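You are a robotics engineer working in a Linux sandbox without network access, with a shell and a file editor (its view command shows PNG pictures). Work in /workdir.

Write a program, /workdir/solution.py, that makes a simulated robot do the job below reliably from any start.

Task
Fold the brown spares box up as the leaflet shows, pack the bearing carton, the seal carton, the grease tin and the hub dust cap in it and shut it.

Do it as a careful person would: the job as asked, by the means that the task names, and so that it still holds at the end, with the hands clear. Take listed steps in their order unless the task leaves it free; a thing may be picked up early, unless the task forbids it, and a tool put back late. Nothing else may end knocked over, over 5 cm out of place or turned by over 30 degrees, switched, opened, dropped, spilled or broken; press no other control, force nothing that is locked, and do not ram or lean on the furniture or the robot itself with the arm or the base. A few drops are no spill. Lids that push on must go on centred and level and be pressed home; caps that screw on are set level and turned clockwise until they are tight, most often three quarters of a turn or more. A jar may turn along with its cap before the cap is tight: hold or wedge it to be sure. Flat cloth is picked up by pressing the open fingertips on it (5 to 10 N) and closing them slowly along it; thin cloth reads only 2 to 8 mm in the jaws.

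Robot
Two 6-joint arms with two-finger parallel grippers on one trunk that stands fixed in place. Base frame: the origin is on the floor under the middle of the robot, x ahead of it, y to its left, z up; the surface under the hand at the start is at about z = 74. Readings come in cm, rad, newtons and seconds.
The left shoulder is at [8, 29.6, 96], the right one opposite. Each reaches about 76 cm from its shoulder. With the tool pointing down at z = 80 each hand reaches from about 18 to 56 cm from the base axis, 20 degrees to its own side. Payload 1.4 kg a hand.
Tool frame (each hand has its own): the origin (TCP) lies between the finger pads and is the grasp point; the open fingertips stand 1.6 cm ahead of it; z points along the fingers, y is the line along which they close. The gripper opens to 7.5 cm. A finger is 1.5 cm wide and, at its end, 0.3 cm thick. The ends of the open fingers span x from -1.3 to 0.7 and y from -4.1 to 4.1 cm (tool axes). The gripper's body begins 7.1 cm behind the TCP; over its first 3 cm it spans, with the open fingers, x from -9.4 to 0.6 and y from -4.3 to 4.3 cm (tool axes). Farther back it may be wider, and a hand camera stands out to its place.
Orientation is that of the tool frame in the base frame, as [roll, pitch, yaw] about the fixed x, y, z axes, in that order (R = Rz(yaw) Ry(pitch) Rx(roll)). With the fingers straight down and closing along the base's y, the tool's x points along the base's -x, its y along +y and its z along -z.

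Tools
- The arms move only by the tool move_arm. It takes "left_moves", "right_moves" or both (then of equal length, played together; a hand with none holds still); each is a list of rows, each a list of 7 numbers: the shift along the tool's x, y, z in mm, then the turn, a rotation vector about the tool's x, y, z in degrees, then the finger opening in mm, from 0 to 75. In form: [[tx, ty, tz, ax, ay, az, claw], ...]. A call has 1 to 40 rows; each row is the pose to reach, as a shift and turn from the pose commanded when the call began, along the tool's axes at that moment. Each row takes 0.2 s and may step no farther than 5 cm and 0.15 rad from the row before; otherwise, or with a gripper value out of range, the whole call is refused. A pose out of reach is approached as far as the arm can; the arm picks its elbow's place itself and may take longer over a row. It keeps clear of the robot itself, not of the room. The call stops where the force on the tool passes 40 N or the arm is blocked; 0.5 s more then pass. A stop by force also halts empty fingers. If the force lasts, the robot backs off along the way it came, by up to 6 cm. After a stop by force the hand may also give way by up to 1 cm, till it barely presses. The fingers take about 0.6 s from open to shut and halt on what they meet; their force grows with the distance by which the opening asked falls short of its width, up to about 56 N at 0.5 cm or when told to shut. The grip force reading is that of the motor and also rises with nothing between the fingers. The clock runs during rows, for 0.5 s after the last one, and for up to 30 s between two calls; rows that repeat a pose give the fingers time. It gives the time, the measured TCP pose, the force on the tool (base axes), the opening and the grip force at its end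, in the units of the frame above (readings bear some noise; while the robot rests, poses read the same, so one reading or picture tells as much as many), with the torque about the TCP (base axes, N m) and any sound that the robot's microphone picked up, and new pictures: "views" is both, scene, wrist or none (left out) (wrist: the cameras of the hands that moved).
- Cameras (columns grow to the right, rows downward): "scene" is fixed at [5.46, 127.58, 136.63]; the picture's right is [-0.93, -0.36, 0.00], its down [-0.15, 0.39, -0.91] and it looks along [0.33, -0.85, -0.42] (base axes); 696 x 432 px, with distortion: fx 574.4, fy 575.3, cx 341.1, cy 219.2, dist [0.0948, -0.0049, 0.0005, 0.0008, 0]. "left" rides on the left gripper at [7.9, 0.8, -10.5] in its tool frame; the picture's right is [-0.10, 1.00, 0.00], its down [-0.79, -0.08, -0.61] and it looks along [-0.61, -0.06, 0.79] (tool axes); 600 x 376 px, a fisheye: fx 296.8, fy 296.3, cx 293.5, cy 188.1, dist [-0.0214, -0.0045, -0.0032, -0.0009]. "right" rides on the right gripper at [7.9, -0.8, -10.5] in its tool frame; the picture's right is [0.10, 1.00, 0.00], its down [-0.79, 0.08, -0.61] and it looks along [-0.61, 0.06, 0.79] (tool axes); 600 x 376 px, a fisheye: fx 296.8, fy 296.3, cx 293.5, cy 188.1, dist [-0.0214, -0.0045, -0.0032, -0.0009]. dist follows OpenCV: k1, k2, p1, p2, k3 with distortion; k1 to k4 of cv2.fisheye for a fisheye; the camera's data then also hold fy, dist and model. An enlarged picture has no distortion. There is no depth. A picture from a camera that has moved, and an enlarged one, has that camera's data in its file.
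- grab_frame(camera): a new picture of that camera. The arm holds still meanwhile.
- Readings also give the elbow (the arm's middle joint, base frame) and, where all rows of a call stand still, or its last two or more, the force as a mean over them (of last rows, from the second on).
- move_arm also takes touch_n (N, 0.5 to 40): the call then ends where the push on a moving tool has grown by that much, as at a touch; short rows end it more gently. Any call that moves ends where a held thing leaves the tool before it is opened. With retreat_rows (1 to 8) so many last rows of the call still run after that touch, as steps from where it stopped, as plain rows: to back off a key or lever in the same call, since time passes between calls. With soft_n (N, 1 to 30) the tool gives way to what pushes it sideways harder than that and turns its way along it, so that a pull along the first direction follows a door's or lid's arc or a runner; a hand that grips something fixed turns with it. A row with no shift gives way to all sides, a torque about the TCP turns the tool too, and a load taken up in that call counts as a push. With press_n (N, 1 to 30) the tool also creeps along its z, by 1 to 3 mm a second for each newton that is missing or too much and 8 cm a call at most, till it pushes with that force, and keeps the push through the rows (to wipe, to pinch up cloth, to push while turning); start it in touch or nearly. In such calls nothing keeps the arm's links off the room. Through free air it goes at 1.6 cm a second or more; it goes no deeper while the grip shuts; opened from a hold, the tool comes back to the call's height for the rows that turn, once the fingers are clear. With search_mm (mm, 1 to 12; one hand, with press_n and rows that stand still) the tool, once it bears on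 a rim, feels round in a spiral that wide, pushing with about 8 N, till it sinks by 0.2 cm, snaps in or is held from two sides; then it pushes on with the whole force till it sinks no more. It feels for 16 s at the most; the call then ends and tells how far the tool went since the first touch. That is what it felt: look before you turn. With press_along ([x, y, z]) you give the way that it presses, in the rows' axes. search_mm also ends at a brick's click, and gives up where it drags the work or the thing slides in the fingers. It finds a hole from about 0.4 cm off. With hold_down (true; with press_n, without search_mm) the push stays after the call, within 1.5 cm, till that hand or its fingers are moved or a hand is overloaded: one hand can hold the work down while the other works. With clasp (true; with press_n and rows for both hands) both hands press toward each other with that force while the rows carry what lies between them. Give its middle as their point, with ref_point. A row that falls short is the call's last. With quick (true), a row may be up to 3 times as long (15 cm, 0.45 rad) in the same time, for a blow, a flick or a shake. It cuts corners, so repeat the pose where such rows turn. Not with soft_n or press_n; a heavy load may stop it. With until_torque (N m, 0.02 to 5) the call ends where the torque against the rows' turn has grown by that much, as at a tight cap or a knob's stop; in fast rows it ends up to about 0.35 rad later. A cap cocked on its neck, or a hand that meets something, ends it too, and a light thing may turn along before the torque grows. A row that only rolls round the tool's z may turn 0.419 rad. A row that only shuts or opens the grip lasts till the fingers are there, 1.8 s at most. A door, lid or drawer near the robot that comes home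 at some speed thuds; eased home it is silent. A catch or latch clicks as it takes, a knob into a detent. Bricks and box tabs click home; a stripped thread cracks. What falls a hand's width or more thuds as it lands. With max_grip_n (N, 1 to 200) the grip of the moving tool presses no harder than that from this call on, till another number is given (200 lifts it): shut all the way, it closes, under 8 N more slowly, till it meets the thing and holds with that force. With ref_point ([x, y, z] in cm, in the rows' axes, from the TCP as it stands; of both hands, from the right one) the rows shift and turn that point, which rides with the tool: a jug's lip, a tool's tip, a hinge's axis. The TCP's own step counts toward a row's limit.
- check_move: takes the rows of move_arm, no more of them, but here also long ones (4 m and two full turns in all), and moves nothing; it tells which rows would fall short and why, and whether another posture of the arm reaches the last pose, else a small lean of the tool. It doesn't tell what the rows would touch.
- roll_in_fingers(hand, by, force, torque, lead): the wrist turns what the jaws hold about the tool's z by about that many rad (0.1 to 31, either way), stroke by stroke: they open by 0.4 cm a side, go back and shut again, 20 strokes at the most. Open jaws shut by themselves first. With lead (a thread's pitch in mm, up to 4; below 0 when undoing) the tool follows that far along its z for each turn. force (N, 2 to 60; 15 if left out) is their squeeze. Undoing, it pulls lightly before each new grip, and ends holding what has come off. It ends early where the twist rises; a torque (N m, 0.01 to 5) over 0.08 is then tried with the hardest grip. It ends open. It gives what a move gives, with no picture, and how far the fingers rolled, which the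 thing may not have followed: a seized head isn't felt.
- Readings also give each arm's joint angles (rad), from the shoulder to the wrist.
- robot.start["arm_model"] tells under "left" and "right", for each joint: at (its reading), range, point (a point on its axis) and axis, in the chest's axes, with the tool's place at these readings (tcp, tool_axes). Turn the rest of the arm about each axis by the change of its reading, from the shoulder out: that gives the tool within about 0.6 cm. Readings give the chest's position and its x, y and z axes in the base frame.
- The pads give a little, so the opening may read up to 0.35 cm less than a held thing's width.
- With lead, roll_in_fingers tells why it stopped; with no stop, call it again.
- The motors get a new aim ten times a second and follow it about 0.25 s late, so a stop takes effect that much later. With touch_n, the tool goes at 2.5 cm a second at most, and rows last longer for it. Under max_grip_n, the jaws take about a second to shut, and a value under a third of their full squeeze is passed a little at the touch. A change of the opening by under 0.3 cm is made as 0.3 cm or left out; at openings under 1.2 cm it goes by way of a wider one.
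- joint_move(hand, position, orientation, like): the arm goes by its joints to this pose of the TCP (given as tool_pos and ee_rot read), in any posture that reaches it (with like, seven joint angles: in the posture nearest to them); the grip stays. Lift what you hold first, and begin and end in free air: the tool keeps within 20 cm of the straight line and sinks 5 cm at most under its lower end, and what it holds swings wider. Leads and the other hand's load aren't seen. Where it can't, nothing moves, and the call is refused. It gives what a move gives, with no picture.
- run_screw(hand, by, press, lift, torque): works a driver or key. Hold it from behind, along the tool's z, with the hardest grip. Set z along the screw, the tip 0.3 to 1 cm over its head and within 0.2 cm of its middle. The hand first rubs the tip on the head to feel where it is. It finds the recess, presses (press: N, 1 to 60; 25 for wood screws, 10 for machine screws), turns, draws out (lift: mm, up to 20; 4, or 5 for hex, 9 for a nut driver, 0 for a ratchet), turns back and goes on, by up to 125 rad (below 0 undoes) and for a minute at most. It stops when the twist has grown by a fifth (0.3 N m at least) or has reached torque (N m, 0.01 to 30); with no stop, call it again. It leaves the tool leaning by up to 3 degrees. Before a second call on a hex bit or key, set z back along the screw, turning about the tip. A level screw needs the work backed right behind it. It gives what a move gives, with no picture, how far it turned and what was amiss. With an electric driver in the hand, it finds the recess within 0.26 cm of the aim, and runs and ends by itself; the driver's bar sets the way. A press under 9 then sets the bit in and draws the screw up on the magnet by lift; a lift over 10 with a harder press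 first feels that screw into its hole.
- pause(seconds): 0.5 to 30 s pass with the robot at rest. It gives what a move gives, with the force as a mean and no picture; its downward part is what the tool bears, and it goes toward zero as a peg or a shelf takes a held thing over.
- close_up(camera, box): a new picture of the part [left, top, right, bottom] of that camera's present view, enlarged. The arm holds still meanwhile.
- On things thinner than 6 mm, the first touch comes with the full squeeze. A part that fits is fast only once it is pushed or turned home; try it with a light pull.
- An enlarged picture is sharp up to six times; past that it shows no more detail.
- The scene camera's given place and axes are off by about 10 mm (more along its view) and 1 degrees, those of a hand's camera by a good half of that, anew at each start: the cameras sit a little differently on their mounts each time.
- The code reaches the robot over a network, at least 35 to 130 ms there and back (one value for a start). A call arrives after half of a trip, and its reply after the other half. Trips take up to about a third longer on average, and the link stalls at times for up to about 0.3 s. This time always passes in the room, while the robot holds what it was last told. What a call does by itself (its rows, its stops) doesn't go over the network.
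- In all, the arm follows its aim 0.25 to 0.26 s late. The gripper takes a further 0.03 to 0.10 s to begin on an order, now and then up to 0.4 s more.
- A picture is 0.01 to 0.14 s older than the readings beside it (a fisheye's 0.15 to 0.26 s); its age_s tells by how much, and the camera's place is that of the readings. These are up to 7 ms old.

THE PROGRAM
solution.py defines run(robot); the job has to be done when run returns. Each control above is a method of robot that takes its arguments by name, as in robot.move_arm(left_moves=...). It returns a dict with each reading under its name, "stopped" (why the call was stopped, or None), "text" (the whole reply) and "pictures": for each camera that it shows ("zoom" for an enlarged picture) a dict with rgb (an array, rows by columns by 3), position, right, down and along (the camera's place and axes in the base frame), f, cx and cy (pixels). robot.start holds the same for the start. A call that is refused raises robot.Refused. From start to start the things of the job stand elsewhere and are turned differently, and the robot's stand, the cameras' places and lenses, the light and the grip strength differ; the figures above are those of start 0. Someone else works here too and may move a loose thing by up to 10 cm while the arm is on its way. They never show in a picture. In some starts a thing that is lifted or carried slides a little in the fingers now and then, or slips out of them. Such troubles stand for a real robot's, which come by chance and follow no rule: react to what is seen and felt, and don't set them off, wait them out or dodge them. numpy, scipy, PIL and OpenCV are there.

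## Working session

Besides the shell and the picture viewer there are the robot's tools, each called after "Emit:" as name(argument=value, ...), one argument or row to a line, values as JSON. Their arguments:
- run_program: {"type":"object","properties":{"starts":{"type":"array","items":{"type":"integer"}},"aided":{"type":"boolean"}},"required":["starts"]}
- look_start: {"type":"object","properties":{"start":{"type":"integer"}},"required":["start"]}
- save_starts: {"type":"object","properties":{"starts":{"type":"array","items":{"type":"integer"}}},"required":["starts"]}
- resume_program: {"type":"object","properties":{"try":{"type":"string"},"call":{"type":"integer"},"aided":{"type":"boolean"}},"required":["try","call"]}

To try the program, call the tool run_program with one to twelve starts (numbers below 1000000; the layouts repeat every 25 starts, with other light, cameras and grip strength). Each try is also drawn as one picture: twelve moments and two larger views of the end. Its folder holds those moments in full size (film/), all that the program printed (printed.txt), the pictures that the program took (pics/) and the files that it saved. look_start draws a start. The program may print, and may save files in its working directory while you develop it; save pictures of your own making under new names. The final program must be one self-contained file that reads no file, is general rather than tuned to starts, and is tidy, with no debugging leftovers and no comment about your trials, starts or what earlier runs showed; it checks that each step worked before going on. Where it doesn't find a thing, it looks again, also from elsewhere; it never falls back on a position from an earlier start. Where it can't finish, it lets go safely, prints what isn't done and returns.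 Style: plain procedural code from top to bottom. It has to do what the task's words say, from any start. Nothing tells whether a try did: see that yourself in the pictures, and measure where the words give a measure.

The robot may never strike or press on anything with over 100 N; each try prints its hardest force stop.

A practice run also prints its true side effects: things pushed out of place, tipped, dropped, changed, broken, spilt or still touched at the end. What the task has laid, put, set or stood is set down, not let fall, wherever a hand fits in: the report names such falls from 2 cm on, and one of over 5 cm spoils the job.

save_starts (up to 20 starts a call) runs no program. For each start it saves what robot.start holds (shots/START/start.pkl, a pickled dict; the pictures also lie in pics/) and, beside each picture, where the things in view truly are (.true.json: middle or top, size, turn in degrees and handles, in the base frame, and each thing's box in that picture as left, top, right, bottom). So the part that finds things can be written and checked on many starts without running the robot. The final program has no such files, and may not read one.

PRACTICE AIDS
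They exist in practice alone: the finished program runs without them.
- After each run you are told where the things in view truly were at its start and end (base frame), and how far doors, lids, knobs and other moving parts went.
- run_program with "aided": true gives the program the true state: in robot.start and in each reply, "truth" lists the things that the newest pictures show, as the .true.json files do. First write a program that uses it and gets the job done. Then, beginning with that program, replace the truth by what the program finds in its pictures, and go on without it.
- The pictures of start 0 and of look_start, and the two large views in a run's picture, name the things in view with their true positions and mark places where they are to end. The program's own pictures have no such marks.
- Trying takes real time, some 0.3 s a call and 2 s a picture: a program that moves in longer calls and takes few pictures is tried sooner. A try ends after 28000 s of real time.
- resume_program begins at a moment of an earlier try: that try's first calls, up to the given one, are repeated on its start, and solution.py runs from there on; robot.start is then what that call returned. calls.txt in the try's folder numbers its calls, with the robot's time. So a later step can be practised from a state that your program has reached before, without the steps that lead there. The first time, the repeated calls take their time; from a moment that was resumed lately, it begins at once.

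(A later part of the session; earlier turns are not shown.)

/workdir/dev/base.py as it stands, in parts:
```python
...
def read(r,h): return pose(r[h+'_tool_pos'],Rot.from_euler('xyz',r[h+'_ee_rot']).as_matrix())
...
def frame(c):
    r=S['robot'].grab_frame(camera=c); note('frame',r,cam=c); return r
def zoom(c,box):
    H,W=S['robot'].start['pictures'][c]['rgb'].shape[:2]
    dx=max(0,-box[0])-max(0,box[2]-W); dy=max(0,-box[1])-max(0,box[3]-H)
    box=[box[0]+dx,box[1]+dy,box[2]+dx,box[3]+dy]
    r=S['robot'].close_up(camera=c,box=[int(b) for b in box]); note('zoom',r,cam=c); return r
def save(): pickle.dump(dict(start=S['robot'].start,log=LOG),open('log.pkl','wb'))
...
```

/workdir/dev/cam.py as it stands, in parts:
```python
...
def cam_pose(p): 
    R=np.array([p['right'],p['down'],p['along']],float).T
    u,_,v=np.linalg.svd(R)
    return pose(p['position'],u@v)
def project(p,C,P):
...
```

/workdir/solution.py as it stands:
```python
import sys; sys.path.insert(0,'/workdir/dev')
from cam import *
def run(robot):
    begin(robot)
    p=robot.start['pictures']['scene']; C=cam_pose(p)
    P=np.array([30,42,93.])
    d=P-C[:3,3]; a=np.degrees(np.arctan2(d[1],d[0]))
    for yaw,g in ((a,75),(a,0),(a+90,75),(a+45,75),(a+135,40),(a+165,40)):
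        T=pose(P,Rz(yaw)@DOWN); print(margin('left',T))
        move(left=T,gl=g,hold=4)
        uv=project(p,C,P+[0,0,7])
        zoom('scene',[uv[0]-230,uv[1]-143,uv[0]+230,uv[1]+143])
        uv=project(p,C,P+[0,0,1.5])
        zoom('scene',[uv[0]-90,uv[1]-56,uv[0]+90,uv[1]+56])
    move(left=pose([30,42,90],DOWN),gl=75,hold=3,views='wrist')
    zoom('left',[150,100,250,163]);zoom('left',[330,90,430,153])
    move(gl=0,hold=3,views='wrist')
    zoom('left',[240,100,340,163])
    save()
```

```bash
mkdir -p /workdir/src && cd /workdir/src && cat > a_arm.py <<'E'
"""Fold the brown spares box as its leaflet shows, pack the four parts and shut it.

Lengths are in cm. The box frame has its origin on the table under the middle of the floor panel,
x toward the right side wall and y toward the lid.
"""
import cv2
import numpy as np
from scipy.ndimage import gaussian_filter, map_coordinates
from scipy.optimize import least_squares
from scipy.spatial.transform import Rotation

TABLE = 74.0
HANDS = ("left", "right")
SIDE = {"left": 1, "right": -1}
OTHER = {"left": "right", "right": "left"}
STATE = {}
ARM = {}


class Failed(Exception):
    """A step could not be done."""


# ---------------------------------------------------------------- geometry

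def turn(vector):
    return cv2.Rodrigues(np.asarray(vector, float))[0]


def turn_vector(matrix):
    return Rotation.from_matrix(matrix).as_rotvec()


def about(axis, degrees):
    return turn(unit(axis) * np.radians(degrees))


def unit(vector):
    return np.asarray(vector, float) / np.linalg.norm(vector)


def pose(position, rotation=np.eye(3)):
    matrix = np.eye(4)
    matrix[:3, :3], matrix[:3, 3] = rotation, position
    return matrix


def nudge(six):
    return pose(six[:3], turn(six[3:]))


def inverse(matrix):
    return pose(-matrix[:3, :3].T @ matrix[:3, 3], matrix[:3, :3].T)


def carry(matrix, points):
    return np.asarray(points, float) @ matrix[:3, :3].T + matrix[:3, 3]


def blend(a, b, share):
    return pose(a[:3, 3] + share * (b[:3, 3] - a[:3, 3]),
                a[:3, :3] @ turn(share * turn_vector(a[:3, :3].T @ b[:3, :3])))


def gap(a, b):
    """Distance and angle (rad) between two poses."""
    return np.linalg.norm(a[:3, 3] - b[:3, 3]), np.linalg.norm(turn_vector(a[:3, :3].T @ b[:3, :3]))


def on_table(x, y, yaw):
    return pose([x, y, TABLE], about(Z, yaw))


def wrap(degrees):
    return (degrees + 180) % 360 - 180


X, Y, Z = np.eye(3)
DOWN = np.diag([-1.0, 1.0, -1.0])

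# ---------------------------------------------------------------- arm model

JOINT_RANGE = np.array([[-2.58, 3.01], [-1.53, 2.05], [0.45, 3.05], [-1.535, 1.535], [0.04, 3.1], [-2.059, 2.059]])
# Expected size of each error of an arm: foot (6), joint zeros (6), hand on the wrist (6), play (6), sag (6).
ERROR_SIZE = np.r_[[0.5] * 3, [0.012] * 3, [0.012] * 6, [1.2] * 3, [0.06] * 3, [0.002] * 6,
                   0.0, 0.002, 0.002, 0.012, 0.012, 0.0] + 1e-6


def chain(hand, q):
    """Tool pose and joint axes (point, direction) of the ideal arm."""
    s = SIDE[hand]
    joints = [((6, 30 * s, 92), -s * Z, 0), ((8, 30 * s, 96), Y, 0), ((8, 30 * s, 122.4), Y, np.pi / 2),
              ((32.5, 30 * s, 128.4), Y, np.pi / 2), ((32.5, 30 * s, 121), s * X, np.pi / 2),
              ((32.5, 30 * s, 117.5), s * Z, 0)]
    link, axes = np.eye(4), []
    for (point, axis, zero), angle in zip(joints, q):
        axes.append((carry(link, point), link[:3, :3] @ axis))
        rotation = turn(axis * (angle - zero))
        link = link @ pose(point - rotation @ point, rotation)
    return link @ pose([28.1, 30 * s, 104.37], DOWN), axes


def joint_angles(hand, tool):
    """Joint angles of the ideal arm for a tool pose; the elbow is stretched where it is too far."""
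    s = SIDE[hand]
    wrist = carry(tool, [-4.4, 0, -16.63]) - [6, 30 * s, 96]
    swing = np.arctan2(wrist[1], wrist[0])
    back = turn(-swing * Z)
    wrist, x, z = back @ wrist, back @ tool[:3, 0], back @ tool[:3, 2]
    link = unit([z[0], 0, z[2]])
    reach = wrist - 7.4 * link - 2 * X
    upper, fore = 26.4, np.hypot(24.5, 6)
    bend = np.arccos(np.clip((reach[0] ** 2 + reach[2] ** 2 - upper ** 2 - fore ** 2) / (2 * upper * fore), -1, 1))
    q2 = np.arctan2(reach[0], reach[2]) - np.arctan2(fore * np.sin(bend), upper + fore * np.cos(bend))
    q3 = bend + np.arctan2(6, 24.5)
    q4 = np.arctan2(link[0], link[2]) % (2 * np.pi) - q2 - q3
    x0 = np.array([link[2], 0, -link[0]])
    return np.array([-s * swing, q2, q3, q4, np.pi / 2 + s * np.arcsin(z[1]),
                     -s * np.arctan2(x @ np.cross(z, x0), x @ x0)])


def slack(q):
    """How far the joints are from their ends (rad)."""
    return min(np.min(q - JOINT_RANGE[:, 0]), np.min(JOINT_RANGE[:, 1] - q))


def gravity_load(tool, axes):
    wrist = carry(tool, [-4.4, 0, -16.63])
    masses = [((axes[1][0] + axes[2][0]) / 2, 1.4, 2), ((axes[2][0] + axes[3][0]) / 2, 1.0, 3),
              ((axes[3][0] + wrist) / 2, 0.45, 4), (wrist + 5 * tool[:3, 2], 1.0, 6)]
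    return np.array([sum(0.0981 * mass * ((at[0] - point[0]) * axis[1] - (at[1] - point[1]) * axis[0])
                         for at, mass, link in masses if link > j) for j, (point, axis) in enumerate(axes)])


def true_tool(hand, q, lean, errors=None):
    """Where the tool really is at joint readings q, the joints having last moved the way of lean."""
    e = ARM[hand]["errors"] if errors is None else errors
    foot, wrist = pose([6, 30 * SIDE[hand], 92]), pose([-4.4, 0, -12])
    bent = q + e[6:12] + (e[18:24] - 0.002) * lean + e[24:30] * gravity_load(*chain(hand, q))
    return foot @ nudge(e[:6]) @ inverse(foot) @ chain(hand, bent)[0] @ wrist @ nudge(e[12:18]) @ inverse(wrist)


def solve(hand, target):
    """Joint readings at which the real tool is at the target."""
    ideal = target @ ARM[hand]["warp"]
    for _ in range(3):
        q = joint_angles(hand, ideal)
        ARM[hand]["warp"] = inverse(true_tool(hand, q, 0)) @ chain(hand, q)[0]
        ideal = target @ ARM[hand]["warp"]
    return joint_angles(hand, ideal)


def read_tool(hand):
    reading = STATE["reading"]
    return pose(reading[hand + "_tool_pos"], Rotation.from_euler("xyz", reading[hand + "_ee_rot"]).as_matrix())


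def read_joints(hand):
    return joint_angles(hand, read_tool(hand))


def read_lean(hand):
    return np.tanh((joint_angles(hand, ARM[hand]["command"]) - read_joints(hand)) / 0.006)


def tool_now(hand):
    return true_tool(hand, read_joints(hand), read_lean(hand))


def opening(hand):
    return STATE["reading"][hand + "_opening"]


# ---------------------------------------------------------------- motion

def call(name, **arguments):
    reply = getattr(STATE["robot"], name)(**arguments)
    if "time_s" in reply:
        STATE["reading"] = reply
    return reply


def start_arms(robot):
    STATE.update(robot=robot, reading=robot.start)
    for hand in HANDS:
        ARM[hand] = dict(errors=np.zeros(30), warp=np.eye(4), command=read_tool(hand), aim=read_tool(hand),
                         q=read_joints(hand), lean=np.zeros(6), trim=np.zeros(6), grip=10 * min(opening(hand), 7.5),
                         friction=np.array([0.005, 0.016, 0.012, 0.011, 0.009, 0.009]), lost=False)


def play(tracks, **options):
    """Run joint tracks {hand: [(q, grip), ...]}, one row per entry, leading each joint by its friction."""
    length = max(len(track) for track in tracks.values())
    rows = {}
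    for hand, track in tracks.items():
        arm, rows[hand] = ARM[hand], []
        for q, grip in track + track[-1:] * (length - len(track)):
            arm["lean"] = np.clip(arm["lean"] + (q - arm["q"]) / 0.002, -1, 1)
            arm["q"], arm["grip"] = q, grip
            led = q + arm["trim"] + (arm["friction"] + 0.002 - arm["errors"][18:24]) * arm["lean"]
            rows[hand].append((chain(hand, np.clip(led, *JOINT_RANGE.T))[0], grip))
    steps, at = {hand: [] for hand in rows}, {hand: ARM[hand]["command"] for hand in rows}
    for i in range(length):
        parts = int(max(max(np.divide(gap(at[hand], rows[hand][i][0]), (4.8, 0.145))) for hand in rows)) + 1
        for hand in rows:
            goal, grip = rows[hand][i]
            steps[hand] += [(blend(at[hand], goal, (k + 1) / parts), grip) for k in range(parts)]
            at[hand] = goal
    for first in range(0, len(steps[hand]), 40):
        moves = {}
        for hand in steps:
            shifts = [(inverse(ARM[hand]["command"]) @ goal, grip) for goal, grip in steps[hand][first:first + 40]]
            moves[hand + "_moves"] = [[*map(float, 10 * shift[:3, 3]), *map(float, np.degrees(turn_vector(shift[:3, :3]))),
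                                       float(grip)] for shift, grip in shifts]
        reply = call("move_arm", views="none", **moves, **options)
        for hand in steps:
            ARM[hand]["command"] = steps[hand][first:first + 40][-1][0]
        if reply["stopped"]:
            print("a move was stopped:", reply["stopped"])
            for hand in steps:
                ARM[hand].update(command=read_tool(hand), aim=tool_now(hand), q=read_joints(hand), lost=True)
            return False
    return True


def go(paths, speed=8.0, rest=0, **options):
    """Follow straight lines through {hand: [pose or (pose, grip), ...]} at speed cm/s, the hands in step."""
    paths = {hand: [p if isinstance(p, tuple) else (p, None) for p in path] for hand, path in paths.items()}
    tracks = {hand: [] for hand in paths}
    grips = {hand: ARM[hand]["grip"] for hand in paths}
    for i in range(max(map(len, paths.values()))):
        goals = {hand: path[min(i, len(path) - 1)] for hand, path in paths.items()}
        goals = {hand: (goal, grips[hand] if grip is None else grip) for hand, (goal, grip) in goals.items()}
        lengths = [max(*np.multiply(gap(ARM[hand]["aim"], goal), (1, 14)), abs(grip - grips[hand]) / 20)
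                   for hand, (goal, grip) in goals.items()]
        count = max(1, int(np.ceil(max(lengths) / (0.2 * speed) - 1e-6)))
        for hand, (goal, grip) in goals.items():
            for share in np.arange(1, count + 1) / count:
                q = solve(hand, blend(ARM[hand]["aim"], goal, share))
                if slack(q) < -0.03:
                    print(f"the {hand} hand is at the end of its reach", np.round(q, 2))
                tracks[hand].append((q, grips[hand] + share * (grip - grips[hand])))
            ARM[hand]["aim"], grips[hand] = goal, grip
    return play({hand: track + track[-1:] * rest for hand, track in tracks.items()}, **options)


def swing(goals, grips=None, rest=1):
    """Move freely to {hand: pose}, by the joints."""
    ends = {hand: solve(hand, goal) for hand, goal in goals.items()}
    count = 2 + int(max(max(np.abs(ends[hand] - ARM[hand]["q"]).max() / 0.12, gap(ARM[hand]["aim"], goal)[0] / 3.5)
                        for hand, goal in goals.items()))
    shares = [*np.arange(1, count) / count, 1 - 0.4 / count, 1 - 0.1 / count] + [1] * (1 + rest)
    tracks = {}
    for hand, goal in goals.items():
        begin, grip = ARM[hand]["q"], (grips or {}).get(hand, ARM[hand]["grip"])
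        tracks[hand] = [(begin + share * (ends[hand] - begin), grip) for share in shares]
        ARM[hand]["aim"] = goal
    return play(tracks)


def settle(*hands, within=0.1):
    """Correct what is left between the aim and the readings, in free air."""
    for _ in range(4):
        tracks = {}
        for hand in hands:
            arm = ARM[hand]
            if np.linalg.norm(carry(tool_now(hand), 1.6 * Z) - carry(arm["aim"], 1.6 * Z)) > within:
                wanted = solve(hand, arm["aim"])
                miss = wanted - (read_joints(hand) + (arm["errors"][18:24] - 0.002) * read_lean(hand))
                arm["q"] = wanted - np.where(np.abs(miss) > 0.0012, miss, 0)
                arm["trim"] = np.clip(arm["trim"] + 0.5 * miss, -0.012, 0.012)
                tracks[hand] = [(wanted, arm["grip"])] * 2
        if not tracks:
            break
        play(tracks)
E
cat > b_see.py <<'E'


# ---------------------------------------------------------------- cameras

def camera_pose(picture):
    u, _, v = np.linalg.svd(np.array([picture["right"], picture["down"], picture["along"]], float).T)
    return pose(picture["position"], u @ v)


def project(picture, camera, points):
    local = (np.asarray(points, float) - camera[:3, 3]) @ camera[:3, :3]
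    k = picture.get("dist")
    if picture.get("model") == "fisheye":
        radius = np.hypot(local[..., 0], local[..., 1]) + 1e-9
        angle = np.arctan2(radius, local[..., 2])
        a = np.minimum(angle, 1.1) ** 2
        x, y = (local[..., i] * angle * (1 + a * (k[0] + a * (k[1] + a * (k[2] + a * k[3])))) / radius for i in (0, 1))
    else:
        x, y = (local[..., i] / np.maximum(local[..., 2], 1e-3) for i in (0, 1))
        if k is not None and len(k):
            a = np.minimum(x * x + y * y, 2)
            gain = 1 + a * (k[0] + a * (k[1] + a * k[4]))
            x, y = x * gain + 2 * k[2] * x * y + k[3] * (a + 2 * x * x), y * gain + k[2] * (a + 2 * y * y) + 2 * k[3] * x * y
    return np.stack([picture["f"] * x + picture["cx"], picture.get("fy", picture["f"]) * y + picture["cy"]], -1)


def camera_now(name):
    return STATE["scene"] if name == "scene" else tool_now(name) @ ARM[name]["mount"]


def snap(name):
    """A new picture, with the camera's best known pose."""
    picture = call("grab_frame", camera=name)["pictures"][name]
    return dict(picture, name=name, camera=camera_now(name))


def enlarge(name, points):
    """An enlarged picture of the part of a camera's view that holds the points."""
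    whole = STATE["robot"].start["pictures"][name]
    height, width = whole["rgb"].shape[:2]
    pixels = project(whole, camera_now(name), points)
    low = np.clip(pixels.min(0), 0, [width - 40, height - 40])
    high = np.clip(pixels.max(0), low + 40, [width, height])
    picture = call("close_up", camera=name, box=[*map(int, low), *map(int, high)])["pictures"]["zoom"]
    return dict(picture, name=name, camera=camera_now(name))


def top_view(picture, xs, ys, z):
    """The picture as laid on the level plane at height z, indexed by x and y; black where it doesn't reach."""
    grid = np.stack([*np.meshgrid(xs, ys, indexing="ij"), np.full((len(xs), len(ys)), z)], -1)
    pixels = project(picture, picture["camera"], grid).astype(np.float32)
    return cv2.remap(picture["rgb"], pixels[..., 0], pixels[..., 1], cv2.INTER_LINEAR)


def card_and_table(rgb):
    r, g, b = np.moveaxis(rgb.astype(np.float32), -1, 0)
    card = (r > 1.18 * b) & (g > 1.06 * b) & (r > 1.04 * g) & (r < 1.6 * g) & (r > 50)
    return card, (b > 1.12 * r) & (b > 40)


# ---------------------------------------------------------------- the flat blank and the calibration of the arms

HALF_OUTLINE = np.array([
    (0, -20.24), (3.0, -20.24), (3.2, -20.54), (6.33, -20.54), (6.53, -20.24), (8.09, -20.24), (8.36, -15.13),
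    (8.8, -14.6), (9, -14.8), (12.77, -14.8), (13.77, -12.83), (13.77, -8.82), (13.95, -8.82), (13.95, 8.82),
    (13.77, 8.82), (13.77, 12.83), (12.77, 14.8), (9, 14.8), (9, 15.34), (10, 15.93), (10.9, 16.97), (12.7, 20.13),
    (12.7, 29.43), (8.25, 31.02), (8.24, 31.75), (7.77, 31.75), (6.57, 36.3), (0, 36.3)])
OUTLINE = np.vstack([HALF_OUTLINE, HALF_OUTLINE[::-1] * [-1, 1]])


def outline_samples():
    points, normals = [], []
    for a, b in zip(OUTLINE, OUTLINE[1:]):
        for distance in np.arange(0.4, np.linalg.norm(b - a) - 0.3, 0.5):
            along = unit(b - a)
            x, y = a + distance * along
            if not (8.9 < abs(x) < 10.5 and 14 < y < 17):
                points.append([x, y, 0.3])
                normals.append([along[1], -along[0], 0])
    return np.array(points), np.array(normals)


def outline_edges(picture, camera, reach):
    """Where the card meets the table, within reach pixels of the outline; camera is in the box frame."""
    warmth = gaussian_filter(picture["rgb"][..., 0].astype(np.float32) - picture["rgb"][..., 2], 0.7)
    points, normals = outline_samples()
    points[np.sum((camera[:3, 3] - points) * normals, 1) > 0, 2] = 0.17
    pixels = project(picture, camera, points)
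    along = project(picture, camera, points + 0.05 * np.cross(Z, normals)) - pixels
    across = along[:, ::-1] * [1, -1] / (np.linalg.norm(along, axis=1)[:, None] + 1e-9)
    across *= np.sign(np.sum((project(picture, camera, points + 0.05 * normals) - pixels) * across, 1))[:, None]
    offsets = np.arange(-reach - 3, reach + 3.01, 0.5)
    scan = pixels[:, None] + across[:, None] * offsets[:, None]
    value = map_coordinates(warmth, [scan[..., 1], scan[..., 0]], order=1, cval=np.nan)
    drop = np.nan_to_num(np.where((value[:, :-12] > 15) & (value[:, 12:] < -10), value[:, 4:-8] - value[:, 8:-4], 0))
    best = np.clip(drop.argmax(1), 1, drop.shape[1] - 2)
    before, peak, after = (drop[np.arange(len(best)), best + i] for i in (-1, 0, 1))
    found = (peak > 18) & (peak >= before) & (peak >= after)
    offset = offsets[best + 6] + 0.25 * (before - after) / np.minimum(before - 2 * peak + after, -1e-6)
    return points[found], (pixels + across * offset[:, None])[found], across[found]


def fit_camera(picture, guess, reaches=(40, 30, 20, 10, 5, 3, 2)):
    """The camera's pose in the box frame from the flat blank's outline, its covariance and the edges that fit."""
    six = np.zeros(6)
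    for reach in reaches:
        points, pixels, across = outline_edges(picture, guess @ nudge(six), reach)

        def misses(six):
            return np.r_[np.sum((project(picture, guess @ nudge(six), points) - pixels) * across, 1),
                         0.2 * six[:3], 4 * six[3:]]

        fit = least_squares(misses, six, loss="cauchy", f_scale=max(reach / 5, 0.5))
        six = fit.x
    return guess @ nudge(six), 0.6 * np.linalg.inv(fit.jac.T @ fit.jac), int(np.sum(np.abs(fit.fun[:-6]) < 0.8))


def search_blank(picture):
    """The camera's pose in the box frame, with no guess of where the blank lies, and the edges that fit."""
    xs, ys = np.arange(-15, 110, 0.8), np.arange(-85, 85, 0.8)
    card, table = card_and_table(top_view(picture, xs, ys, TABLE + 0.3))
    seen = card.astype(np.float32) - table
    hits = []
    for yaw in range(0, 360, 4):
        shape = np.zeros((91, 91), np.uint8)
        corners = (OUTLINE - [0, 8]) @ about(Z, yaw)[:2, :2].T / 0.8 + 45
        cv2.fillPoly(shape, [np.round(corners[:, ::-1]).astype(np.int32)], 1)
        score = cv2.matchTemplate(seen, 2 * shape.astype(np.float32) - cv2.dilate(shape, np.ones((9, 9))), cv2.TM_CCORR)
        i, j = np.unravel_index(score.argmax(), score.shape)
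        hits.append((score.max(), yaw, on_table(xs[i + 45], ys[j + 45], yaw) @ pose(-8 * Y)))
    best = max(hits, key=lambda hit: hit[0])
    turned = max((hit for hit in hits if abs(wrap(hit[1] - best[1])) > 150), key=lambda hit: hit[0])
    fits = [fit_camera(picture, inverse(hit[2]) @ picture["camera"]) for hit in (best, turned)]
    return max(fits, key=lambda fit: fit[2])


def find_fingertips(hand):
    """Correct the camera's place on the hand by where the open fingertips show against the card."""
    mount, half = ARM[hand]["mount"], opening(hand) / 2 + 0.1
    tips = np.array([[0.5, -half, 1.55], [0.5, half, 1.55]])
    picture = enlarge(hand, carry(tool_now(hand), [tip + [dx, dy, 0] for tip in tips for dx in (-3, 3) for dy in (-2, 2)]))
    light = gaussian_filter(picture["rgb"].max(2).astype(np.float32), 1.0)
    scale, seen = picture["f"] / 14, []
    for column, row in project(picture, mount, tips):
        left, top = max(int(column - 1.7 * scale), 0), max(int(row - 1.7 * scale), 0)
        part = light[top:int(row + 1.7 * scale), left:int(column + 1.7 * scale)]
        dark, bright = np.percentile(part[-8:], 8), np.percentile(part[:len(part) // 3], 30)
        _, labels = cv2.connectedComponents((part < (dark + bright) / 2).astype(np.uint8))
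        rows, columns = np.nonzero(labels == np.bincount(labels[-1], minlength=2)[1:].argmax() + 1)
        if bright < 1.6 * dark or len(rows) < 200 or rows.min() < 2:
            return False
        end = rows < rows.min() + 0.2 * scale
        seen.append([left + columns[end].mean(), top + rows[end].mean()])
    fit = least_squares(lambda six: np.r_[(project(picture, mount @ nudge(six), tips) - seen).ravel() / 0.5,
                                          six[:3] / 0.4, six[3:] / 0.007], np.zeros(6))
    if fit.cost < 15:
        ARM[hand]["mount"] = mount @ nudge(fit.x)
    return fit.cost < 15


def adjust():
    """Fit the errors of both arms and the blank's places to all views of the flat blank."""
    views, places = STATE["views"], STATE["places"]
    size = np.r_[ERROR_SIZE, ERROR_SIZE, np.tile([30.0, 30.0, 60.0], len(places))]
    values = np.r_[ARM["left"]["errors"], ARM["right"]["errors"], np.ravel(places)]
    mean = np.r_[np.zeros(60), np.ravel(places)]

    def miss(view, values):
        hand, first = view["hand"], 30 * HANDS.index(view["hand"])
        camera = true_tool(hand, view["q"], view["lean"], values[first:first + 30]) @ ARM[hand]["mount"]
        off = inverse(on_table(*values[60:].reshape(-1, 3)[view["place"]]) @ view["camera"]) @ camera
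        return view["weight"] @ np.r_[off[:3, 3], turn_vector(off[:3, :3])]

    for _ in range(3):
        normal, pull = np.diag(size ** -2), (mean - values) / size ** 2
        for view in views:
            first, now = 30 * HANDS.index(view["hand"]), miss(view, values)
            if "slope" not in view or view["age"] < 6:
                view["slope"] = np.zeros((6, 33))
                view["free"] = np.r_[first:first + 30, 60 + 3 * view["place"] + np.arange(3)]
                for k, index in enumerate(view["free"]):
                    view["slope"][:, k] = (miss(view, values + 1e-5 * (np.arange(len(values)) == index)) - now) / 1e-5
            view["age"] += 1
            view["miss"] = np.linalg.norm(now)
            trust = 1 / (1 + (view["miss"] / 5) ** 2) if view["age"] > 2 else 1
            normal[np.ix_(view["free"], view["free"])] += trust * view["slope"].T @ view["slope"]
            pull[view["free"]] -= trust * view["slope"].T @ now
        values = values + np.linalg.solve(normal, pull)
    ARM["left"]["errors"], ARM["right"]["errors"] = values[:30], values[30:60]
    places[:] = values[60:].reshape(-1, 3).tolist()
    BOX["place"] = np.array(places[-1])
    for hand in HANDS:
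        ARM[hand]["aim"] = true_tool(hand, ARM[hand]["q"], 0)


def sight_blank(hand):
    """Add a view of the flat blank to the calibration. A blank that has moved gets a new place."""
    picture, places = snap(hand), STATE["places"]
    known = sum(view["hand"] == hand for view in STATE["views"])
    camera, spread, edges = fit_camera(picture, inverse(box_frame()) @ picture["camera"]) if places else (None, None, 0)
    if edges < 110:
        camera, spread, edges = max((camera, spread, edges), search_blank(picture), key=lambda fit: fit[2])
    if edges < 70:
        return False
    frame = picture["camera"] @ inverse(camera)
    if not places or STATE["blank moved"] or (known >= 3 and gap(frame, box_frame())[0] > 2.0):
        places.append([frame[0, 3], frame[1, 3], np.degrees(np.arctan2(frame[1, 0], frame[0, 0]))])
        STATE["blank moved"] = False
    spread = spread + np.diag(np.r_[[0.05] * 3, [0.0015] * 3] ** 2)
    STATE["views"].append(dict(hand=hand, q=read_joints(hand), lean=read_lean(hand), camera=camera, age=0,
                               place=len(places) - 1, weight=np.linalg.cholesky(np.linalg.inv(spread)).T))
    adjust()
    return True


BOX = {}


def box_frame():
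    return on_table(*BOX["place"])


def hand_pose(hand, tip, lean_out=0.0, lean_side=0.0, roll=0.0):
    """Fingertips at a point, turned in degrees from pointing down with the camera toward the shoulder."""
    swing = np.degrees(np.arctan2(tip[1] - 30 * SIDE[hand], tip[0] - 6))
    return pose(tip, about(Z, swing) @ about(Y, -lean_out) @ about(X, lean_side) @ about(Z, roll) @ DOWN) @ pose(-1.6 * Z)


def rest_pose(hand):
    return hand_pose(hand, [30, 36 * SIDE[hand], 98])


def learn_friction(hand):
    arm = ARM[hand]
    lag = (joint_angles(hand, arm["command"]) - read_joints(hand)) * arm["lean"]
    arm["lags"].append(np.where(np.abs(arm["lean"]) == 1, lag, arm["friction"]))
    arm["friction"] = np.clip(0.92 * np.median(arm["lags"], 0), 0.002, 0.04)


def calibrate():
    """Look at the flat blank from several postures of each arm, and at the fingertips."""
    STATE.update({"views": [], "places": [], "blank moved": False})
    STATE["scene"] = camera_pose(STATE["robot"].start["pictures"]["scene"])
    for hand in HANDS:
        ARM[hand]["mount"] = inverse(read_tool(hand)) @ camera_pose(STATE["robot"].start["pictures"][hand])
        ARM[hand]["lags"] = [ARM[hand]["friction"]]
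    swing({hand: rest_pose(hand) for hand in HANDS}, dict(left=75, right=75))
    postures = [((32, 10, 99), 0, 0, 35), ((36, 2, 90), 10, 0, 0), ((42, 12, 88), 15, 20, 75),
                ((40, -4, 87), 25, -20, -60), ((30, 4, 86), 0, -25, 20), ((44, 4, 88), 35, 25, -20),
                ((40, 14, 86), 5, -15, -70), ((36, -6, 88), 20, 10, 85)]
    for hand in HANDS:
        s, fingers = SIDE[hand], False
        for (x, y, z), lean_out, lean_side, roll in postures:
            swing({hand: hand_pose(hand, [x, y * s, z], lean_out, lean_side * s, roll * s)}, rest=2)
            learn_friction(hand)
            if sight_blank(hand) and not fingers:
                middle = carry(box_frame(), 6 * Y)
                sight = tool_now(hand)[:3, 3] - camera_now(hand)[:3, 3]
                spot = tool_now(hand)[:3, 3] + sight * (tool_now(hand)[2, 3] - TABLE) / -sight[2]
                fingers = np.linalg.norm(spot - middle) < 14 and find_fingertips(hand)
        swing({hand: rest_pose(hand)})
E
cat > ../dev/dbg.py <<'E'

# ---- development hooks
import pickle, time
LOG=[]
_call=call
def call(name,**a):
    r=_call(name,**a)
    STATE['n']=STATE.get('n',0)+1
    LOG.append(dict(n=STATE['n'],name=name,args=a,r=r,aim={h:ARM[h]['aim'] for h in HANDS},tool={h:tool_now(h) for h in HANDS},cams={c:camera_now(c) for c in ('scene',)+HANDS} if 'mount' in ARM['right'] else None,box=pickle.loads(pickle.dumps(BOX))))
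    return r
def _state():
    return dict(ARM=ARM,BOX=BOX,STATE={k:v for k,v in STATE.items() if k!='robot'},pictures=STATE['robot'].start['pictures'])
def mark(name):
    pickle.dump(_state(),open(f'mark_{name}.pkl','wb')); print('MARK',name,'call',STATE['n'],'t',STATE['reading']['time_s'])
def restore(robot,run,name):
    d=pickle.load(open(f'/workdir/runs/{run}/mark_{name}.pkl','rb'))
    ARM.update(d['ARM']); BOX.update(d['BOX']); STATE.update(d['STATE']); STATE['robot']=robot
    robot.start['pictures']=d['pictures']
def save(): pickle.dump(dict(log=LOG,start=STATE['robot'].start,**_state()),open('log.pkl','wb'))
SHORT={'right front ear':'RFe','left front ear':'LFe','right back ear':'RBe','left back ear':'LBe','right side':'R','left side':'L','front wall':'F','wall top':'top','inner wall':'inn','back wall':'B','lid':'lid','lid flap':'flap','left lid wing':'Lw','right lid wing':'Rw'}
def truth_line(r):
    t=r.get('truth') or []
    if isinstance(t,dict): t=t['things']
    o=[]
    for x in t:
        if x['name']=='brown spares box': o.insert(0,f"box {x['centre']} yaw {x['yaw']} tilt {x['tilt']}")
        elif x['name'][17:] in SHORT and abs(x['now'])>0.4: o.append(f"{SHORT[x['name'][17:]]}={x['now']:.0f}")
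    return ' '.join(o)
def tell(label='',cam='scene'):
    r=call('grab_frame',camera=cam); R=STATE['reading']
    F=inverse(box_frame()); f=lambda v:np.round(v,1).tolist()
    print(f"[{STATE['n']}] {label}: {truth_line(r)} |",*[f"{h[0]} tip {np.round(carry(F@tool_now(h),1.6*Z),2).tolist()} F {f(F[:3,:3]@R[h+'_wrist_force'])} o {R[h+'_opening']}" for h in HANDS if tool_now(h)[2,3]<92])
    return r
E
cat > ../dev/build.sh <<'E'
#!/bin/bash
# build.sh exp.py  -> solution.py with dev hooks ; build.sh final -> clean
cd /workdir
if [ "$1" = final ]; then cat src/*.py > solution.py; else cat src/*.py dev/dbg.py "$1" > solution.py; fi
python3 -m py_compile solution.py && cat src/*.py > dev/sol.py
E
chmod +x ../dev/build.sh; cd ..; cat > dev/e1.py <<'E'
def run(robot):
    start_arms(robot)
    try:
        t=time.process_time()
        _f=find_fingertips
        def ff(h):
            m=ARM[h]['mount']; ok=_f(h); d=inverse(m)@ARM[h]['mount']; print('tips',h,ok,(ARM[h]['mount']-m)[:3,3].round(2),np.degrees(turn_vector(d[:3,:3])).round(2)); return ok
        globals()['find_fingertips']=ff
        calibrate()
        print('cpu',time.process_time()-t,STATE['places'],[round(v['miss'],1) for v in STATE['views']])
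        for h in HANDS: print(ARM[h]['friction'].round(3))
        mark('cal')
        for h in HANDS:
            for (x,y,lo,ls,ro) in ((36,28,0,0,0),(28,22,10,20,70),(45,25,20,-20,-60)):
                P=lambda z:hand_pose(h,[x,y*SIDE[h],z],lo,ls*SIDE[h],ro*SIDE[h])
                swing({h:P(81)},{h:0}); e0=tool_now(h)[:3,3]-ARM[h]['aim'][:3,3]
                go({h:[P(75.5)]},rest=2); e1=tool_now(h)[:3,3]-ARM[h]['aim'][:3,3]
                settle(h); e2=tool_now(h)[:3,3]-ARM[h]['aim'][:3,3]
                o=[]
                for z in (74.5,74,73.5,73):
                    go({h:[P(z)]},speed=2,rest=2)
                    low=min(carry(tool_now(h),[a,b,1.6])[2] for a in (-.5,.6) for b in (-.15,.15))
                    o.append((z,round(low,2),STATE['reading'][h+'_wrist_force'][2]))
                print(h,e0.round(2),e1.round(2),e2.round(2),np.array(o).tolist())
                go({h:[P(81)]})
            swing({h:rest_pose(h)})
    finally: save()
E
dev/build.sh dev/e1.py
```

```text
(no output)
```

Emit:
run_program(
  starts=[8],
  aided=true,
)

```text
start 8: the program ran to its end; ended at 191 s after 105 calls; force stops 0; side effects: none; picture: runs/009_start8/film.png
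truly, at the start (base frame, cm): brown spares box middle [44.7, 5.0, 74.1], turned 176.0 degrees; bearing carton middle [57.9, 33.8, 75.0], turned -130.0 degrees; brown spares box inside top [44.7, 4.8, 74.3], turned 176.0 degrees; seal carton middle [35.3, 32.0, 74.9], turned -110.0 degrees; grease tin middle [41.4, -41.4, 75.1], turned 3.0 degrees; hub dust cap middle [50.4, -45.9, 75.1], turned -155.0 degrees; brown spares box right back ear middle [32.5, -5.9, 74.1], turned to 0.0 degrees (shut 90.0, open 0.0); brown spares box right lid wing middle [32.7, -17.7, 74.1], turned to 0.0 degrees (shut 90.0, open 0.0); brown spares box back wall middle [43.8, -6.8, 74.1], turned to -0.0 degrees (shut 90.0, open 0.0); brown spares box lid middle [43.0, -18.1, 74.1], turned to 0.0 degrees (shut 90.0, open 0.0); brown spares box right side middle [33.4, 5.8, 74.1], turned to 0.0 degrees (shut 90.0, open 0.0); brown spares box lid flap middle [42.2, -28.9, 74.1], turned to 0.0 degrees (shut 90.0, open 0.0); brown spares box left lid wing middle [53.2, -19.2, 74.1], turned to 0.0 degrees (shut 90.0, open 0.0); brown spares box left back ear middle [55.1, -7.6, 74.1], turned to 0.0 degrees (shut 90.0, open 0.0); brown spares box right front ear middle [34.3, 17.5, 74.1], turned to -0.0 degrees (shut 90.0, open 0.0); brown spares box left side middle [56.0, 4.1, 74.1], turned to 0.0 degrees (shut 90.0, open 0.0)
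truly, at the end (base frame, cm): brown spares box middle [44.7, 5.0, 74.1], turned 176.0 degrees; bearing carton middle [57.9, 33.8, 75.0], turned -130.0 degrees; brown spares box inside top [44.7, 4.8, 74.3], turned 176.0 degrees; seal carton middle [35.3, 32.0, 74.9], turned -110.0 degrees; grease tin middle [41.4, -41.4, 75.1], turned 3.0 degrees; hub dust cap middle [50.4, -45.9, 75.1], turned -155.0 degrees; brown spares box lid flap middle [42.2, -28.9, 74.2], turned to 0.1 degrees (shut 90.0, open 0.0); brown spares box right lid wing middle [32.7, -17.7, 74.2], turned to 0.1 degrees (shut 90.0, open 0.0); brown spares box lid middle [43.0, -18.1, 74.1], turned to -0.0 degrees (shut 90.0, open 0.0); brown spares box right front ear middle [34.3, 17.5, 74.2], turned to 0.0 degrees (shut 90.0, open 0.0); brown spares box inner wall middle [46.0, 22.7, 74.2], turned to -0.0 degrees (shut 90.0, open 0.0); brown spares box wall top middle [45.8, 19.7, 74.2], turned to -0.0 degrees (shut 90.0, open 0.0); brown spares box front wall middle [45.6, 16.8, 74.2], turned to 0.0 degrees (shut 90.0, open 0.0); brown spares box left lid wing middle [53.2, -19.2, 74.2], turned to 0.1 degrees (shut 90.0, open 0.0); brown spares box right back ear middle [32.6, -5.9, 74.2], turned to 0.0 degrees (shut 90.0, open 0.0); brown spares box back wall middle [43.8, -6.8, 74.1], turned to 0.0 degrees (shut 90.0, open 0.0)
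truly, parts that move: brown spares box right back ear turns from 90 (shut) to 0 (open) degrees: 0 at the start, 0 to 0 on the way, 0 at the end; brown spares box right lid wing turns from 90 (shut) to 0 (open) degrees: 0 at the start, 0 to 0.1 on the way, 0.1 at the end; brown spares box back wall turns from 90 (shut) to 0 (open) degrees: -0 at the start, -0 to -0 on the way, 0 at the end; brown spares box lid turns from 90 (shut) to 0 (open) degrees: 0 at the start, 0 to 0 on the way, -0 at the end; brown spares box right side turns from 90 (shut) to 0 (open) degrees: 0 at the start, 0 to 0 on the way, 0 at the end; brown spares box lid flap turns from 90 (shut) to 0 (open) degrees: 0 at the start, 0 to 0.1 on the way, 0.1 at the end; brown spares box left lid wing turns from 90 (shut) to 0 (open) degrees: 0 at the start, 0 to 0.1 on the way, 0.1 at the end; brown spares box left back ear turns from 90 (shut) to 0 (open) degrees: 0 at the start, 0 to 0 on the way, 0 at the end
tips left True [0.08 0.38 1.31] [ 0.19  0.12 -0.05]
tips right True [0.23 0.49 0.3 ] [0.07 0.13 0.06]
cpu 3.193419901 [[45.38698032174205, 4.806426118726648, 175.72252427444607]] [np.float64(1.2), np.float64(0.7), np.float64(1.5), np.float64(1.1), np.float64(1.5), np.float64(1.1), np.float64(0.5), np.float64(1.1), np.float64(1.3), np.float64(0.9), np.float64(1.3), np.float64(0.5), np.float64(1.1), np.float64(0.8), np.float64(1.4), np.float64(1.1)]
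[0.005 0.016 0.011 0.013 0.008 0.006]
[0.007 0.02  0.01  0.01  0.011 0.01 ]
MARK cal call 37 t 83.3
left [-0.07  0.09  0.  ] [-0.01 -0.03 -0.13] [-0.41 -0.04 -0.2 ] [[74.5, 74.5, 3.2], [74.0, 74.32, 4.9], [73.5, 74.24, 9.1], [73.0, 74.22, 12.2]]
left [-0.06  0.03  0.11] [-0.41  0.1   2.03] [-0.31  0.05  1.97] [[74.5, 77.16, 3.6], [74.0, 77.15, 3.4], [73.5, 77.15, 2.2], [73.0, 77.15, 3.7]]
left [ 0.11 -0.3   4.21] [-0.09 -0.32  4.35] [-0.1  -0.13  4.25] [[74.5, 78.73, 2.8], [74.0, 78.22, 2.9], [73.5, 77.67, 3.8], [73.0, 77.25, 3.7]]
right [-0.07 -0.05 -0.08] [-0.19  0.05 -0.08] [ 0.05 -0.2   0.12] [[74.5, 74.66, 5.0], [74.0, 74.64, 7.9], [73.5, 74.62, 12.3], [73.0, 74.61, 16.1]]
right [ 0.15 -0.12  0.16] [-0.22 -0.32 -0.11] [0.2  0.21 0.2 ] [[74.5, 74.17, 5.0], [74.0, 74.15, 17.0], [73.5, 74.14, 24.8], [73.0, 73.95, 32.1]]
right [-0.13 -0.12 -0.17] [-0.03 -0.1  -0.09] [-0.03 -0.02  0.15] [[74.5, 74.57, 3.8], [74.0, 74.51, 9.5], [73.5, 74.48, 13.0], [73.0, 74.46, 16.5]]
```

```bash
cd /workdir/dev; python3 -c "
from sol import *
import pickle
np.set_printoptions(precision=2,suppress=True,linewidth=200)
L=pickle.load(open('../runs/009_start8/log.pkl','rb'))
k0=set(L['log'][0]['r'])
for e in L['log']:
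  r=e['r']
  if e['name']=='move_arm':
    x=[l for l in r['text'].split('\n') if l.split(':')[0] not in k0]
    x=[l[:230] for l in x if 'mean force' not in l and 'allow a turn' not in l]
    if x: print(e['n'],x,r['left_joint angles'],r['left_tool_pos'])
"

```

```text
50 ["left hand out of reach, approached as far as the arm can: row 3 (row 3: the arm would meet the robot's body; short by 0.9 cm and 0.0 rad)"] [0.445, 0.082, 0.0, 2.59, 0.365, 1.923, 1.274] [26.49, 22.22, 78.7]
51 ["left hand out of reach, approached as far as the arm can: row 1 (row 1: the arm would meet the robot's body; short by 0.7 cm and 0.017 rad)"] [0.445, 0.082, 0.0, 2.592, 0.36, 1.923, 1.274] [26.62, 22.18, 78.72]
55 ["left hand out of reach, approached as far as the arm can: row 2 (row 2: the arm would meet the robot's body; short by 0.5 cm and 0.0 rad)"] [0.44, 0.089, 0.0, 2.592, 0.358, 1.925, 1.279] [26.55, 22.32, 78.56]
56 ["left hand out of reach, approached as far as the arm can: row 2 (row 2: the arm would meet the robot's body; short by 0.4 cm and 0.0 rad)"] [0.44, 0.089, 0.0, 2.592, 0.358, 1.925, 1.279] [26.55, 22.33, 78.55]
57 ["left hand out of reach, approached as far as the arm can: row 2 (row 2: the arm would meet the robot's body; short by 0.4 cm and 0.0 rad)"] [0.44, 0.089, 0.0, 2.592, 0.358, 1.925, 1.279] [26.55, 22.33, 78.55]
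58 ["left hand out of reach, approached as far as the arm can: row 2 (row 2: the arm would meet the robot's body; short by 0.5 cm and 0.0 rad)"] [0.44, 0.089, 0.0, 2.592, 0.358, 1.925, 1.279] [26.54, 22.33, 78.55]
71 ['left hand out of reach, approached as far as the arm can: row 12 (row 12: joint 4 at its end (1 is at the shoulder); short by 0.8 cm and 0.035 rad)'] [-0.223, 0.145, 0.0, 1.504, 1.515, 1.548, -0.12] [31.11, 35.88, 102.26]
```

```bash
cd /workdir; python3 - <<'E'
s=open('src/a_arm.py').read()
s=s.replace("""        if reply["stopped"]:
            print("a move was stopped:", reply["stopped"])
""","""        if reply["stopped"] or "out of reach" in reply["text"]:
            print("a move was cut short:", reply["stopped"] or [line for line in reply["text"].split("\\n") if "out of reach" in line])
""")
open('src/a_arm.py','w').write(s)
E
cat > src/c_act.py <<'E'


# ---------------------------------------------------------------- hand poses in the box frame

def aim_at(at, along, across, point=(0, 0, 1.6)):
    """World pose of a tool that points along a way, its y axis across and its point at a place (box frame)."""
    z = unit(along)
    y = unit(across - np.dot(across, z) * z)
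    return box_frame() @ pose(at, np.column_stack([np.cross(y, z), y, z])) @ pose(-np.asarray(point, float))


def slant(toward, degrees):
    """A way that leans from straight down toward a level way."""
    return np.sin(np.radians(degrees)) * unit(toward) - np.cos(np.radians(degrees)) * Z


def raised(tool, height):
    return pose(height * Z) @ tool
E
cat > dev/e2.py <<'E'
def run(robot):
    restore(robot,'009_start8','cal')
    try:
        H=lambda z:aim_at([-1,5.5,z],slant([-.3,-1,0],25),np.array([1.,0,0]))
        print(solve('right',H(0)))
        swing({'right':H(6)},{'right':0}); go({'right':[H(1)]}); go({'right':[H(-0.5)]},speed=3)
        P=lambda x,z,t=30:aim_at([x,-3,z],slant(-X,t),X,(0,3.85,1.6))
        print(solve('left',P(15,0)))
        swing({'left':P(15,5)},{'left':75}); go({'left':[P(15.5,1.2)]}); go({'left':[P(15.5,0.2)]},speed=2,rest=1)
        tell('down')
        go({'left':[P(14.2,0.2)]},speed=2,rest=1); tell('near')
        go({'left':[P(13.0,0.2)]},speed=2,rest=1); tell('push')
        for x,z in ((13,0.8),(12.8,1.6),(12,2.5),(10.5,3.5),(8.8,4.0)):
            go({'left':[P(x,z)]},speed=2,rest=1); tell(f'{x},{z}')
        go({'left':[P(13,4)]},speed=3,rest=1); tell('back')
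        call('pause',seconds=10); tell('later')
        for x,z in ((8,4),(7,4),(6,3.2)):
            go({'left':[P(x,z)]},speed=3,rest=1); tell(f'{x},{z}')
            go({'left':[P(12,4)]},speed=5,rest=1); tell('back')
        call('pause',seconds=20); tell('later')
    finally: save()
E
dev/build.sh dev/e2.py
```

```text
(no output)
```

Emit:
resume_program(
  try="009_start8",
  call=37,
  aided=true,
)

```text
start 8: the program ran to its end; ended at 158 s after 39 calls; force stops 0; side effects: kit box is still touched; picture: runs/010_start8/film.png
truly, at the start (base frame, cm): brown spares box middle [44.7, 5.0, 74.1], turned 176.0 degrees; bearing carton middle [57.9, 33.8, 75.0], turned -130.0 degrees; brown spares box inside top [44.7, 4.8, 74.3], turned 176.0 degrees; seal carton middle [35.3, 32.0, 74.9], turned -110.0 degrees; grease tin middle [41.4, -41.4, 75.1], turned 3.0 degrees; hub dust cap middle [50.4, -45.9, 75.1], turned -155.0 degrees; brown spares box right back ear middle [32.5, -5.9, 74.1], turned to 0.0 degrees (shut 90.0, open 0.0); brown spares box right lid wing middle [32.7, -17.7, 74.1], turned to 0.0 degrees (shut 90.0, open 0.0); brown spares box back wall middle [43.8, -6.8, 74.1], turned to -0.0 degrees (shut 90.0, open 0.0); brown spares box lid middle [43.0, -18.1, 74.1], turned to 0.0 degrees (shut 90.0, open 0.0); brown spares box right side middle [33.4, 5.8, 74.1], turned to 0.0 degrees (shut 90.0, open 0.0); brown spares box lid flap middle [42.2, -28.9, 74.1], turned to 0.0 degrees (shut 90.0, open 0.0); brown spares box left lid wing middle [53.2, -19.2, 74.1], turned to 0.0 degrees (shut 90.0, open 0.0); brown spares box left back ear middle [55.1, -7.6, 74.1], turned to 0.0 degrees (shut 90.0, open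 0.0); brown spares box right front ear middle [34.3, 17.5, 74.1], turned to -0.0 degrees (shut 90.0, open 0.0); brown spares box left side middle [56.0, 4.1, 74.1], turned to 0.0 degrees (shut 90.0, open 0.0)
truly, at the end (base frame, cm): brown spares box middle [44.8, 5.1, 74.1], turned 176.0 degrees; bearing carton middle [57.9, 33.8, 75.0], turned -130.0 degrees; brown spares box inside top [44.8, 4.9, 74.3], turned 176.0 degrees; seal carton middle [35.3, 32.0, 74.9], turned -110.0 degrees; grease tin middle [41.4, -41.4, 75.1], turned 3.0 degrees; hub dust cap middle [50.4, -45.9, 75.1], turned -155.0 degrees; brown spares box back wall middle [43.9, -6.7, 74.1], turned to 0.0 degrees (shut 90.0, open 0.0); brown spares box right side middle [33.5, 5.9, 74.2], turned to 0.0 degrees (shut 90.0, open 0.0); brown spares box right front ear middle [34.4, 17.6, 74.2], turned to -0.0 degrees (shut 90.0, open 0.0); brown spares box left side middle [56.1, 4.3, 74.2], turned to 0.0 degrees (shut 90.0, open 0.0); brown spares box left back ear middle [55.2, -7.5, 74.2], turned to 0.0 degrees (shut 90.0, open 0.0); brown spares box right back ear middle [32.7, -5.8, 74.2], turned to 0.0 degrees (shut 90.0, open 0.0); brown spares box front wall middle [45.6, 16.9, 74.1], turned to -0.0 degrees (shut 90.0, open 0.0); brown spares box wall top middle [45.9, 19.9, 74.2], turned to -0.0 degrees (shut 90.0, open 0.0); brown spares box lid middle [43.1, -18.0, 74.1], turned to -0.0 degrees (shut 90.0, open 0.0); brown spares box inner wall middle [46.1, 22.8, 74.2], turned to -0.0 degrees (shut 90.0, open 0.0)
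truly, parts that move: brown spares box right back ear turns from 90 (shut) to 0 (open) degrees: 0 at the start, 0 to 0 on the way, 0 at the end; brown spares box right lid wing turns from 90 (shut) to 0 (open) degrees: 0 at the start, 0 to 0 on the way, 0 at the end; brown spares box back wall turns from 90 (shut) to 0 (open) degrees: -0 at the start, -0 to -0 on the way, 0 at the end; brown spares box lid turns from 90 (shut) to 0 (open) degrees: 0 at the start, 0 to 0 on the way, -0 at the end; brown spares box right side turns from 90 (shut) to 0 (open) degrees: 0 at the start, 0 to 0 on the way, 0 at the end; brown spares box lid flap turns from 90 (shut) to 0 (open) degrees: 0 at the start, 0 to 0 on the way, 0 at the end; brown spares box left lid wing turns from 90 (shut) to 0 (open) degrees: 0 at the start, 0 to 0 on the way, 0 at the end; brown spares box left back ear turns from 90 (shut) to 0 (open) degrees: 0 at the start, 0 to 0 on the way, 0 at the end
33  2.59 -0.2   1.85  2.09]
[46] near: box [44.7, 5.0, 74.1] yaw 176.0 tilt 0 | l tip [12.51, -3.22, 1.87] F [13.0, -6.2, 18.1] o 7.5 r tip [-1.01, 5.35, 0.83] F [2.3, 2.7, 8.5] o 0.0
[48] push: box [44.7, 5.0, 74.1] yaw 176.0 tilt 0 | l tip [12.4, -3.19, 1.74] F [14.5, -6.7, 21.3] o 7.5 r tip [-1.01, 5.34, 0.82] F [2.9, 2.2, 9.0] o 0.0
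[50] 13,0.8: box [44.7, 5.0, 74.1] yaw 176.0 tilt 0 | l tip [12.35, -3.16, 1.8] F [6.7, -2.6, 4.9] o 7.5 r tip [-1.02, 5.34, 0.82] F [2.8, 3.5, 10.2] o 0.0
[52] 12.8,1.6: box [44.7, 5.0, 74.1] yaw 176.0 tilt 0 | l tip [9.91, -2.59, 3.32] F [0.5, 0.0, -5.0] o 7.5 r tip [-1.0, 5.33, 0.83] F [2.3, 2.7, 10.1] o 0.0
[54] 12,2.5: box [44.7, 5.0, 74.1] yaw 176.0 tilt 0 | l tip [8.93, -2.73, 4.22] F [1.3, 1.0, -5.1] o 7.5 r tip [-1.0, 5.32, 0.83] F [2.5, 2.9, 9.2] o 0.0
[56] 10.5,3.5: box [44.7, 5.0, 74.1] yaw 176.0 tilt 0 | l tip [7.44, -2.98, 5.24] F [1.7, 1.0, -4.2] o 7.5 r tip [-1.01, 5.32, 0.84] F [2.3, 2.9, 8.6] o 0.0
[58] 8.8,4.0: box [44.7, 5.0, 74.1] yaw 176.0 tilt 0 | l tip [5.58, -2.93, 5.86] F [5.4, -1.7, 1.2] o 7.5 r tip [-1.01, 5.32, 0.84] F [2.3, 2.9, 9.1] o 0.0
[60] back: box [44.7, 5.0, 74.1] yaw 176.0 tilt 0 | l tip [9.91, -2.91, 5.72] F [-5.4, 2.6, -2.6] o 7.5 r tip [-1.02, 5.31, 0.84] F [2.4, 3.4, 9.2] o 0.0
[62] later: box [44.7, 5.0, 74.1] yaw 176.0 tilt 0 | l tip [9.98, -2.85, 5.73] F [-5.6, 1.7, -2.2] o 7.5 r tip [-1.05, 5.3, 0.86] F [2.8, 2.3, 9.4] o 0.0
[64] 8,4: box [44.7, 5.0, 74.1] yaw 176.0 tilt 0 | l tip [4.89, -2.99, 5.81] F [5.5, -2.1, 1.9] o 7.5 r tip [-1.06, 5.3, 0.86] F [3.1, 2.6, 9.3] o 0.0
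[66] back: box [44.7, 5.0, 74.1] yaw 176.0 tilt 0 | l tip [9.02, -2.89, 5.65] F [-4.3, 1.7, -2.8] o 7.5 r tip [-1.06, 5.28, 0.86] F [2.5, 3.1, 9.5] o 0.0
[68] 7,4: box [44.8, 5.0, 74.1] yaw 176.0 tilt 0 | l tip [3.76, -3.05, 5.84] F [5.3, -2.0, 1.2] o 7.5 r tip [-1.07, 5.29, 0.85] F [2.4, 2.0, 9.4] o 0.0
[70] back: box [44.8, 5.0, 74.1] yaw 176.0 tilt 0 | l tip [8.92, -2.88, 5.82] F [-4.8, 1.5, -2.6] o 7.5 r tip [-1.07, 5.27, 0.85] F [1.5, 2.4, 10.1] o 0.0
[72] 6,3.2: box [44.8, 5.0, 74.1] yaw 176.0 tilt 0 | l tip [2.75, -2.98, 5.05] F [6.7, -0.8, 1.9] o 7.5 r tip [-1.08, 5.27, 0.85] F [2.7, 3.0, 9.3] o 0.0
[74] back: box [44.8, 5.0, 74.1] yaw 176.0 tilt 0 | l tip [9.04, -2.92, 5.7] F [-4.5, 1.2, -3.6] o 7.5 r tip [-1.08, 5.26, 0.85] F [1.7, 2.9, 9.2] o 0.0
[76] later: box [44.8, 5.1, 74.1] yaw 176.0 tilt 0 | l tip [9.17, -2.78, 5.72] F [-2.7, 1.8, -2.3] o 7.5 r tip [-1.08, 5.2, 0.84] F [1.8, 3.0, 9.5] o 0.0
```

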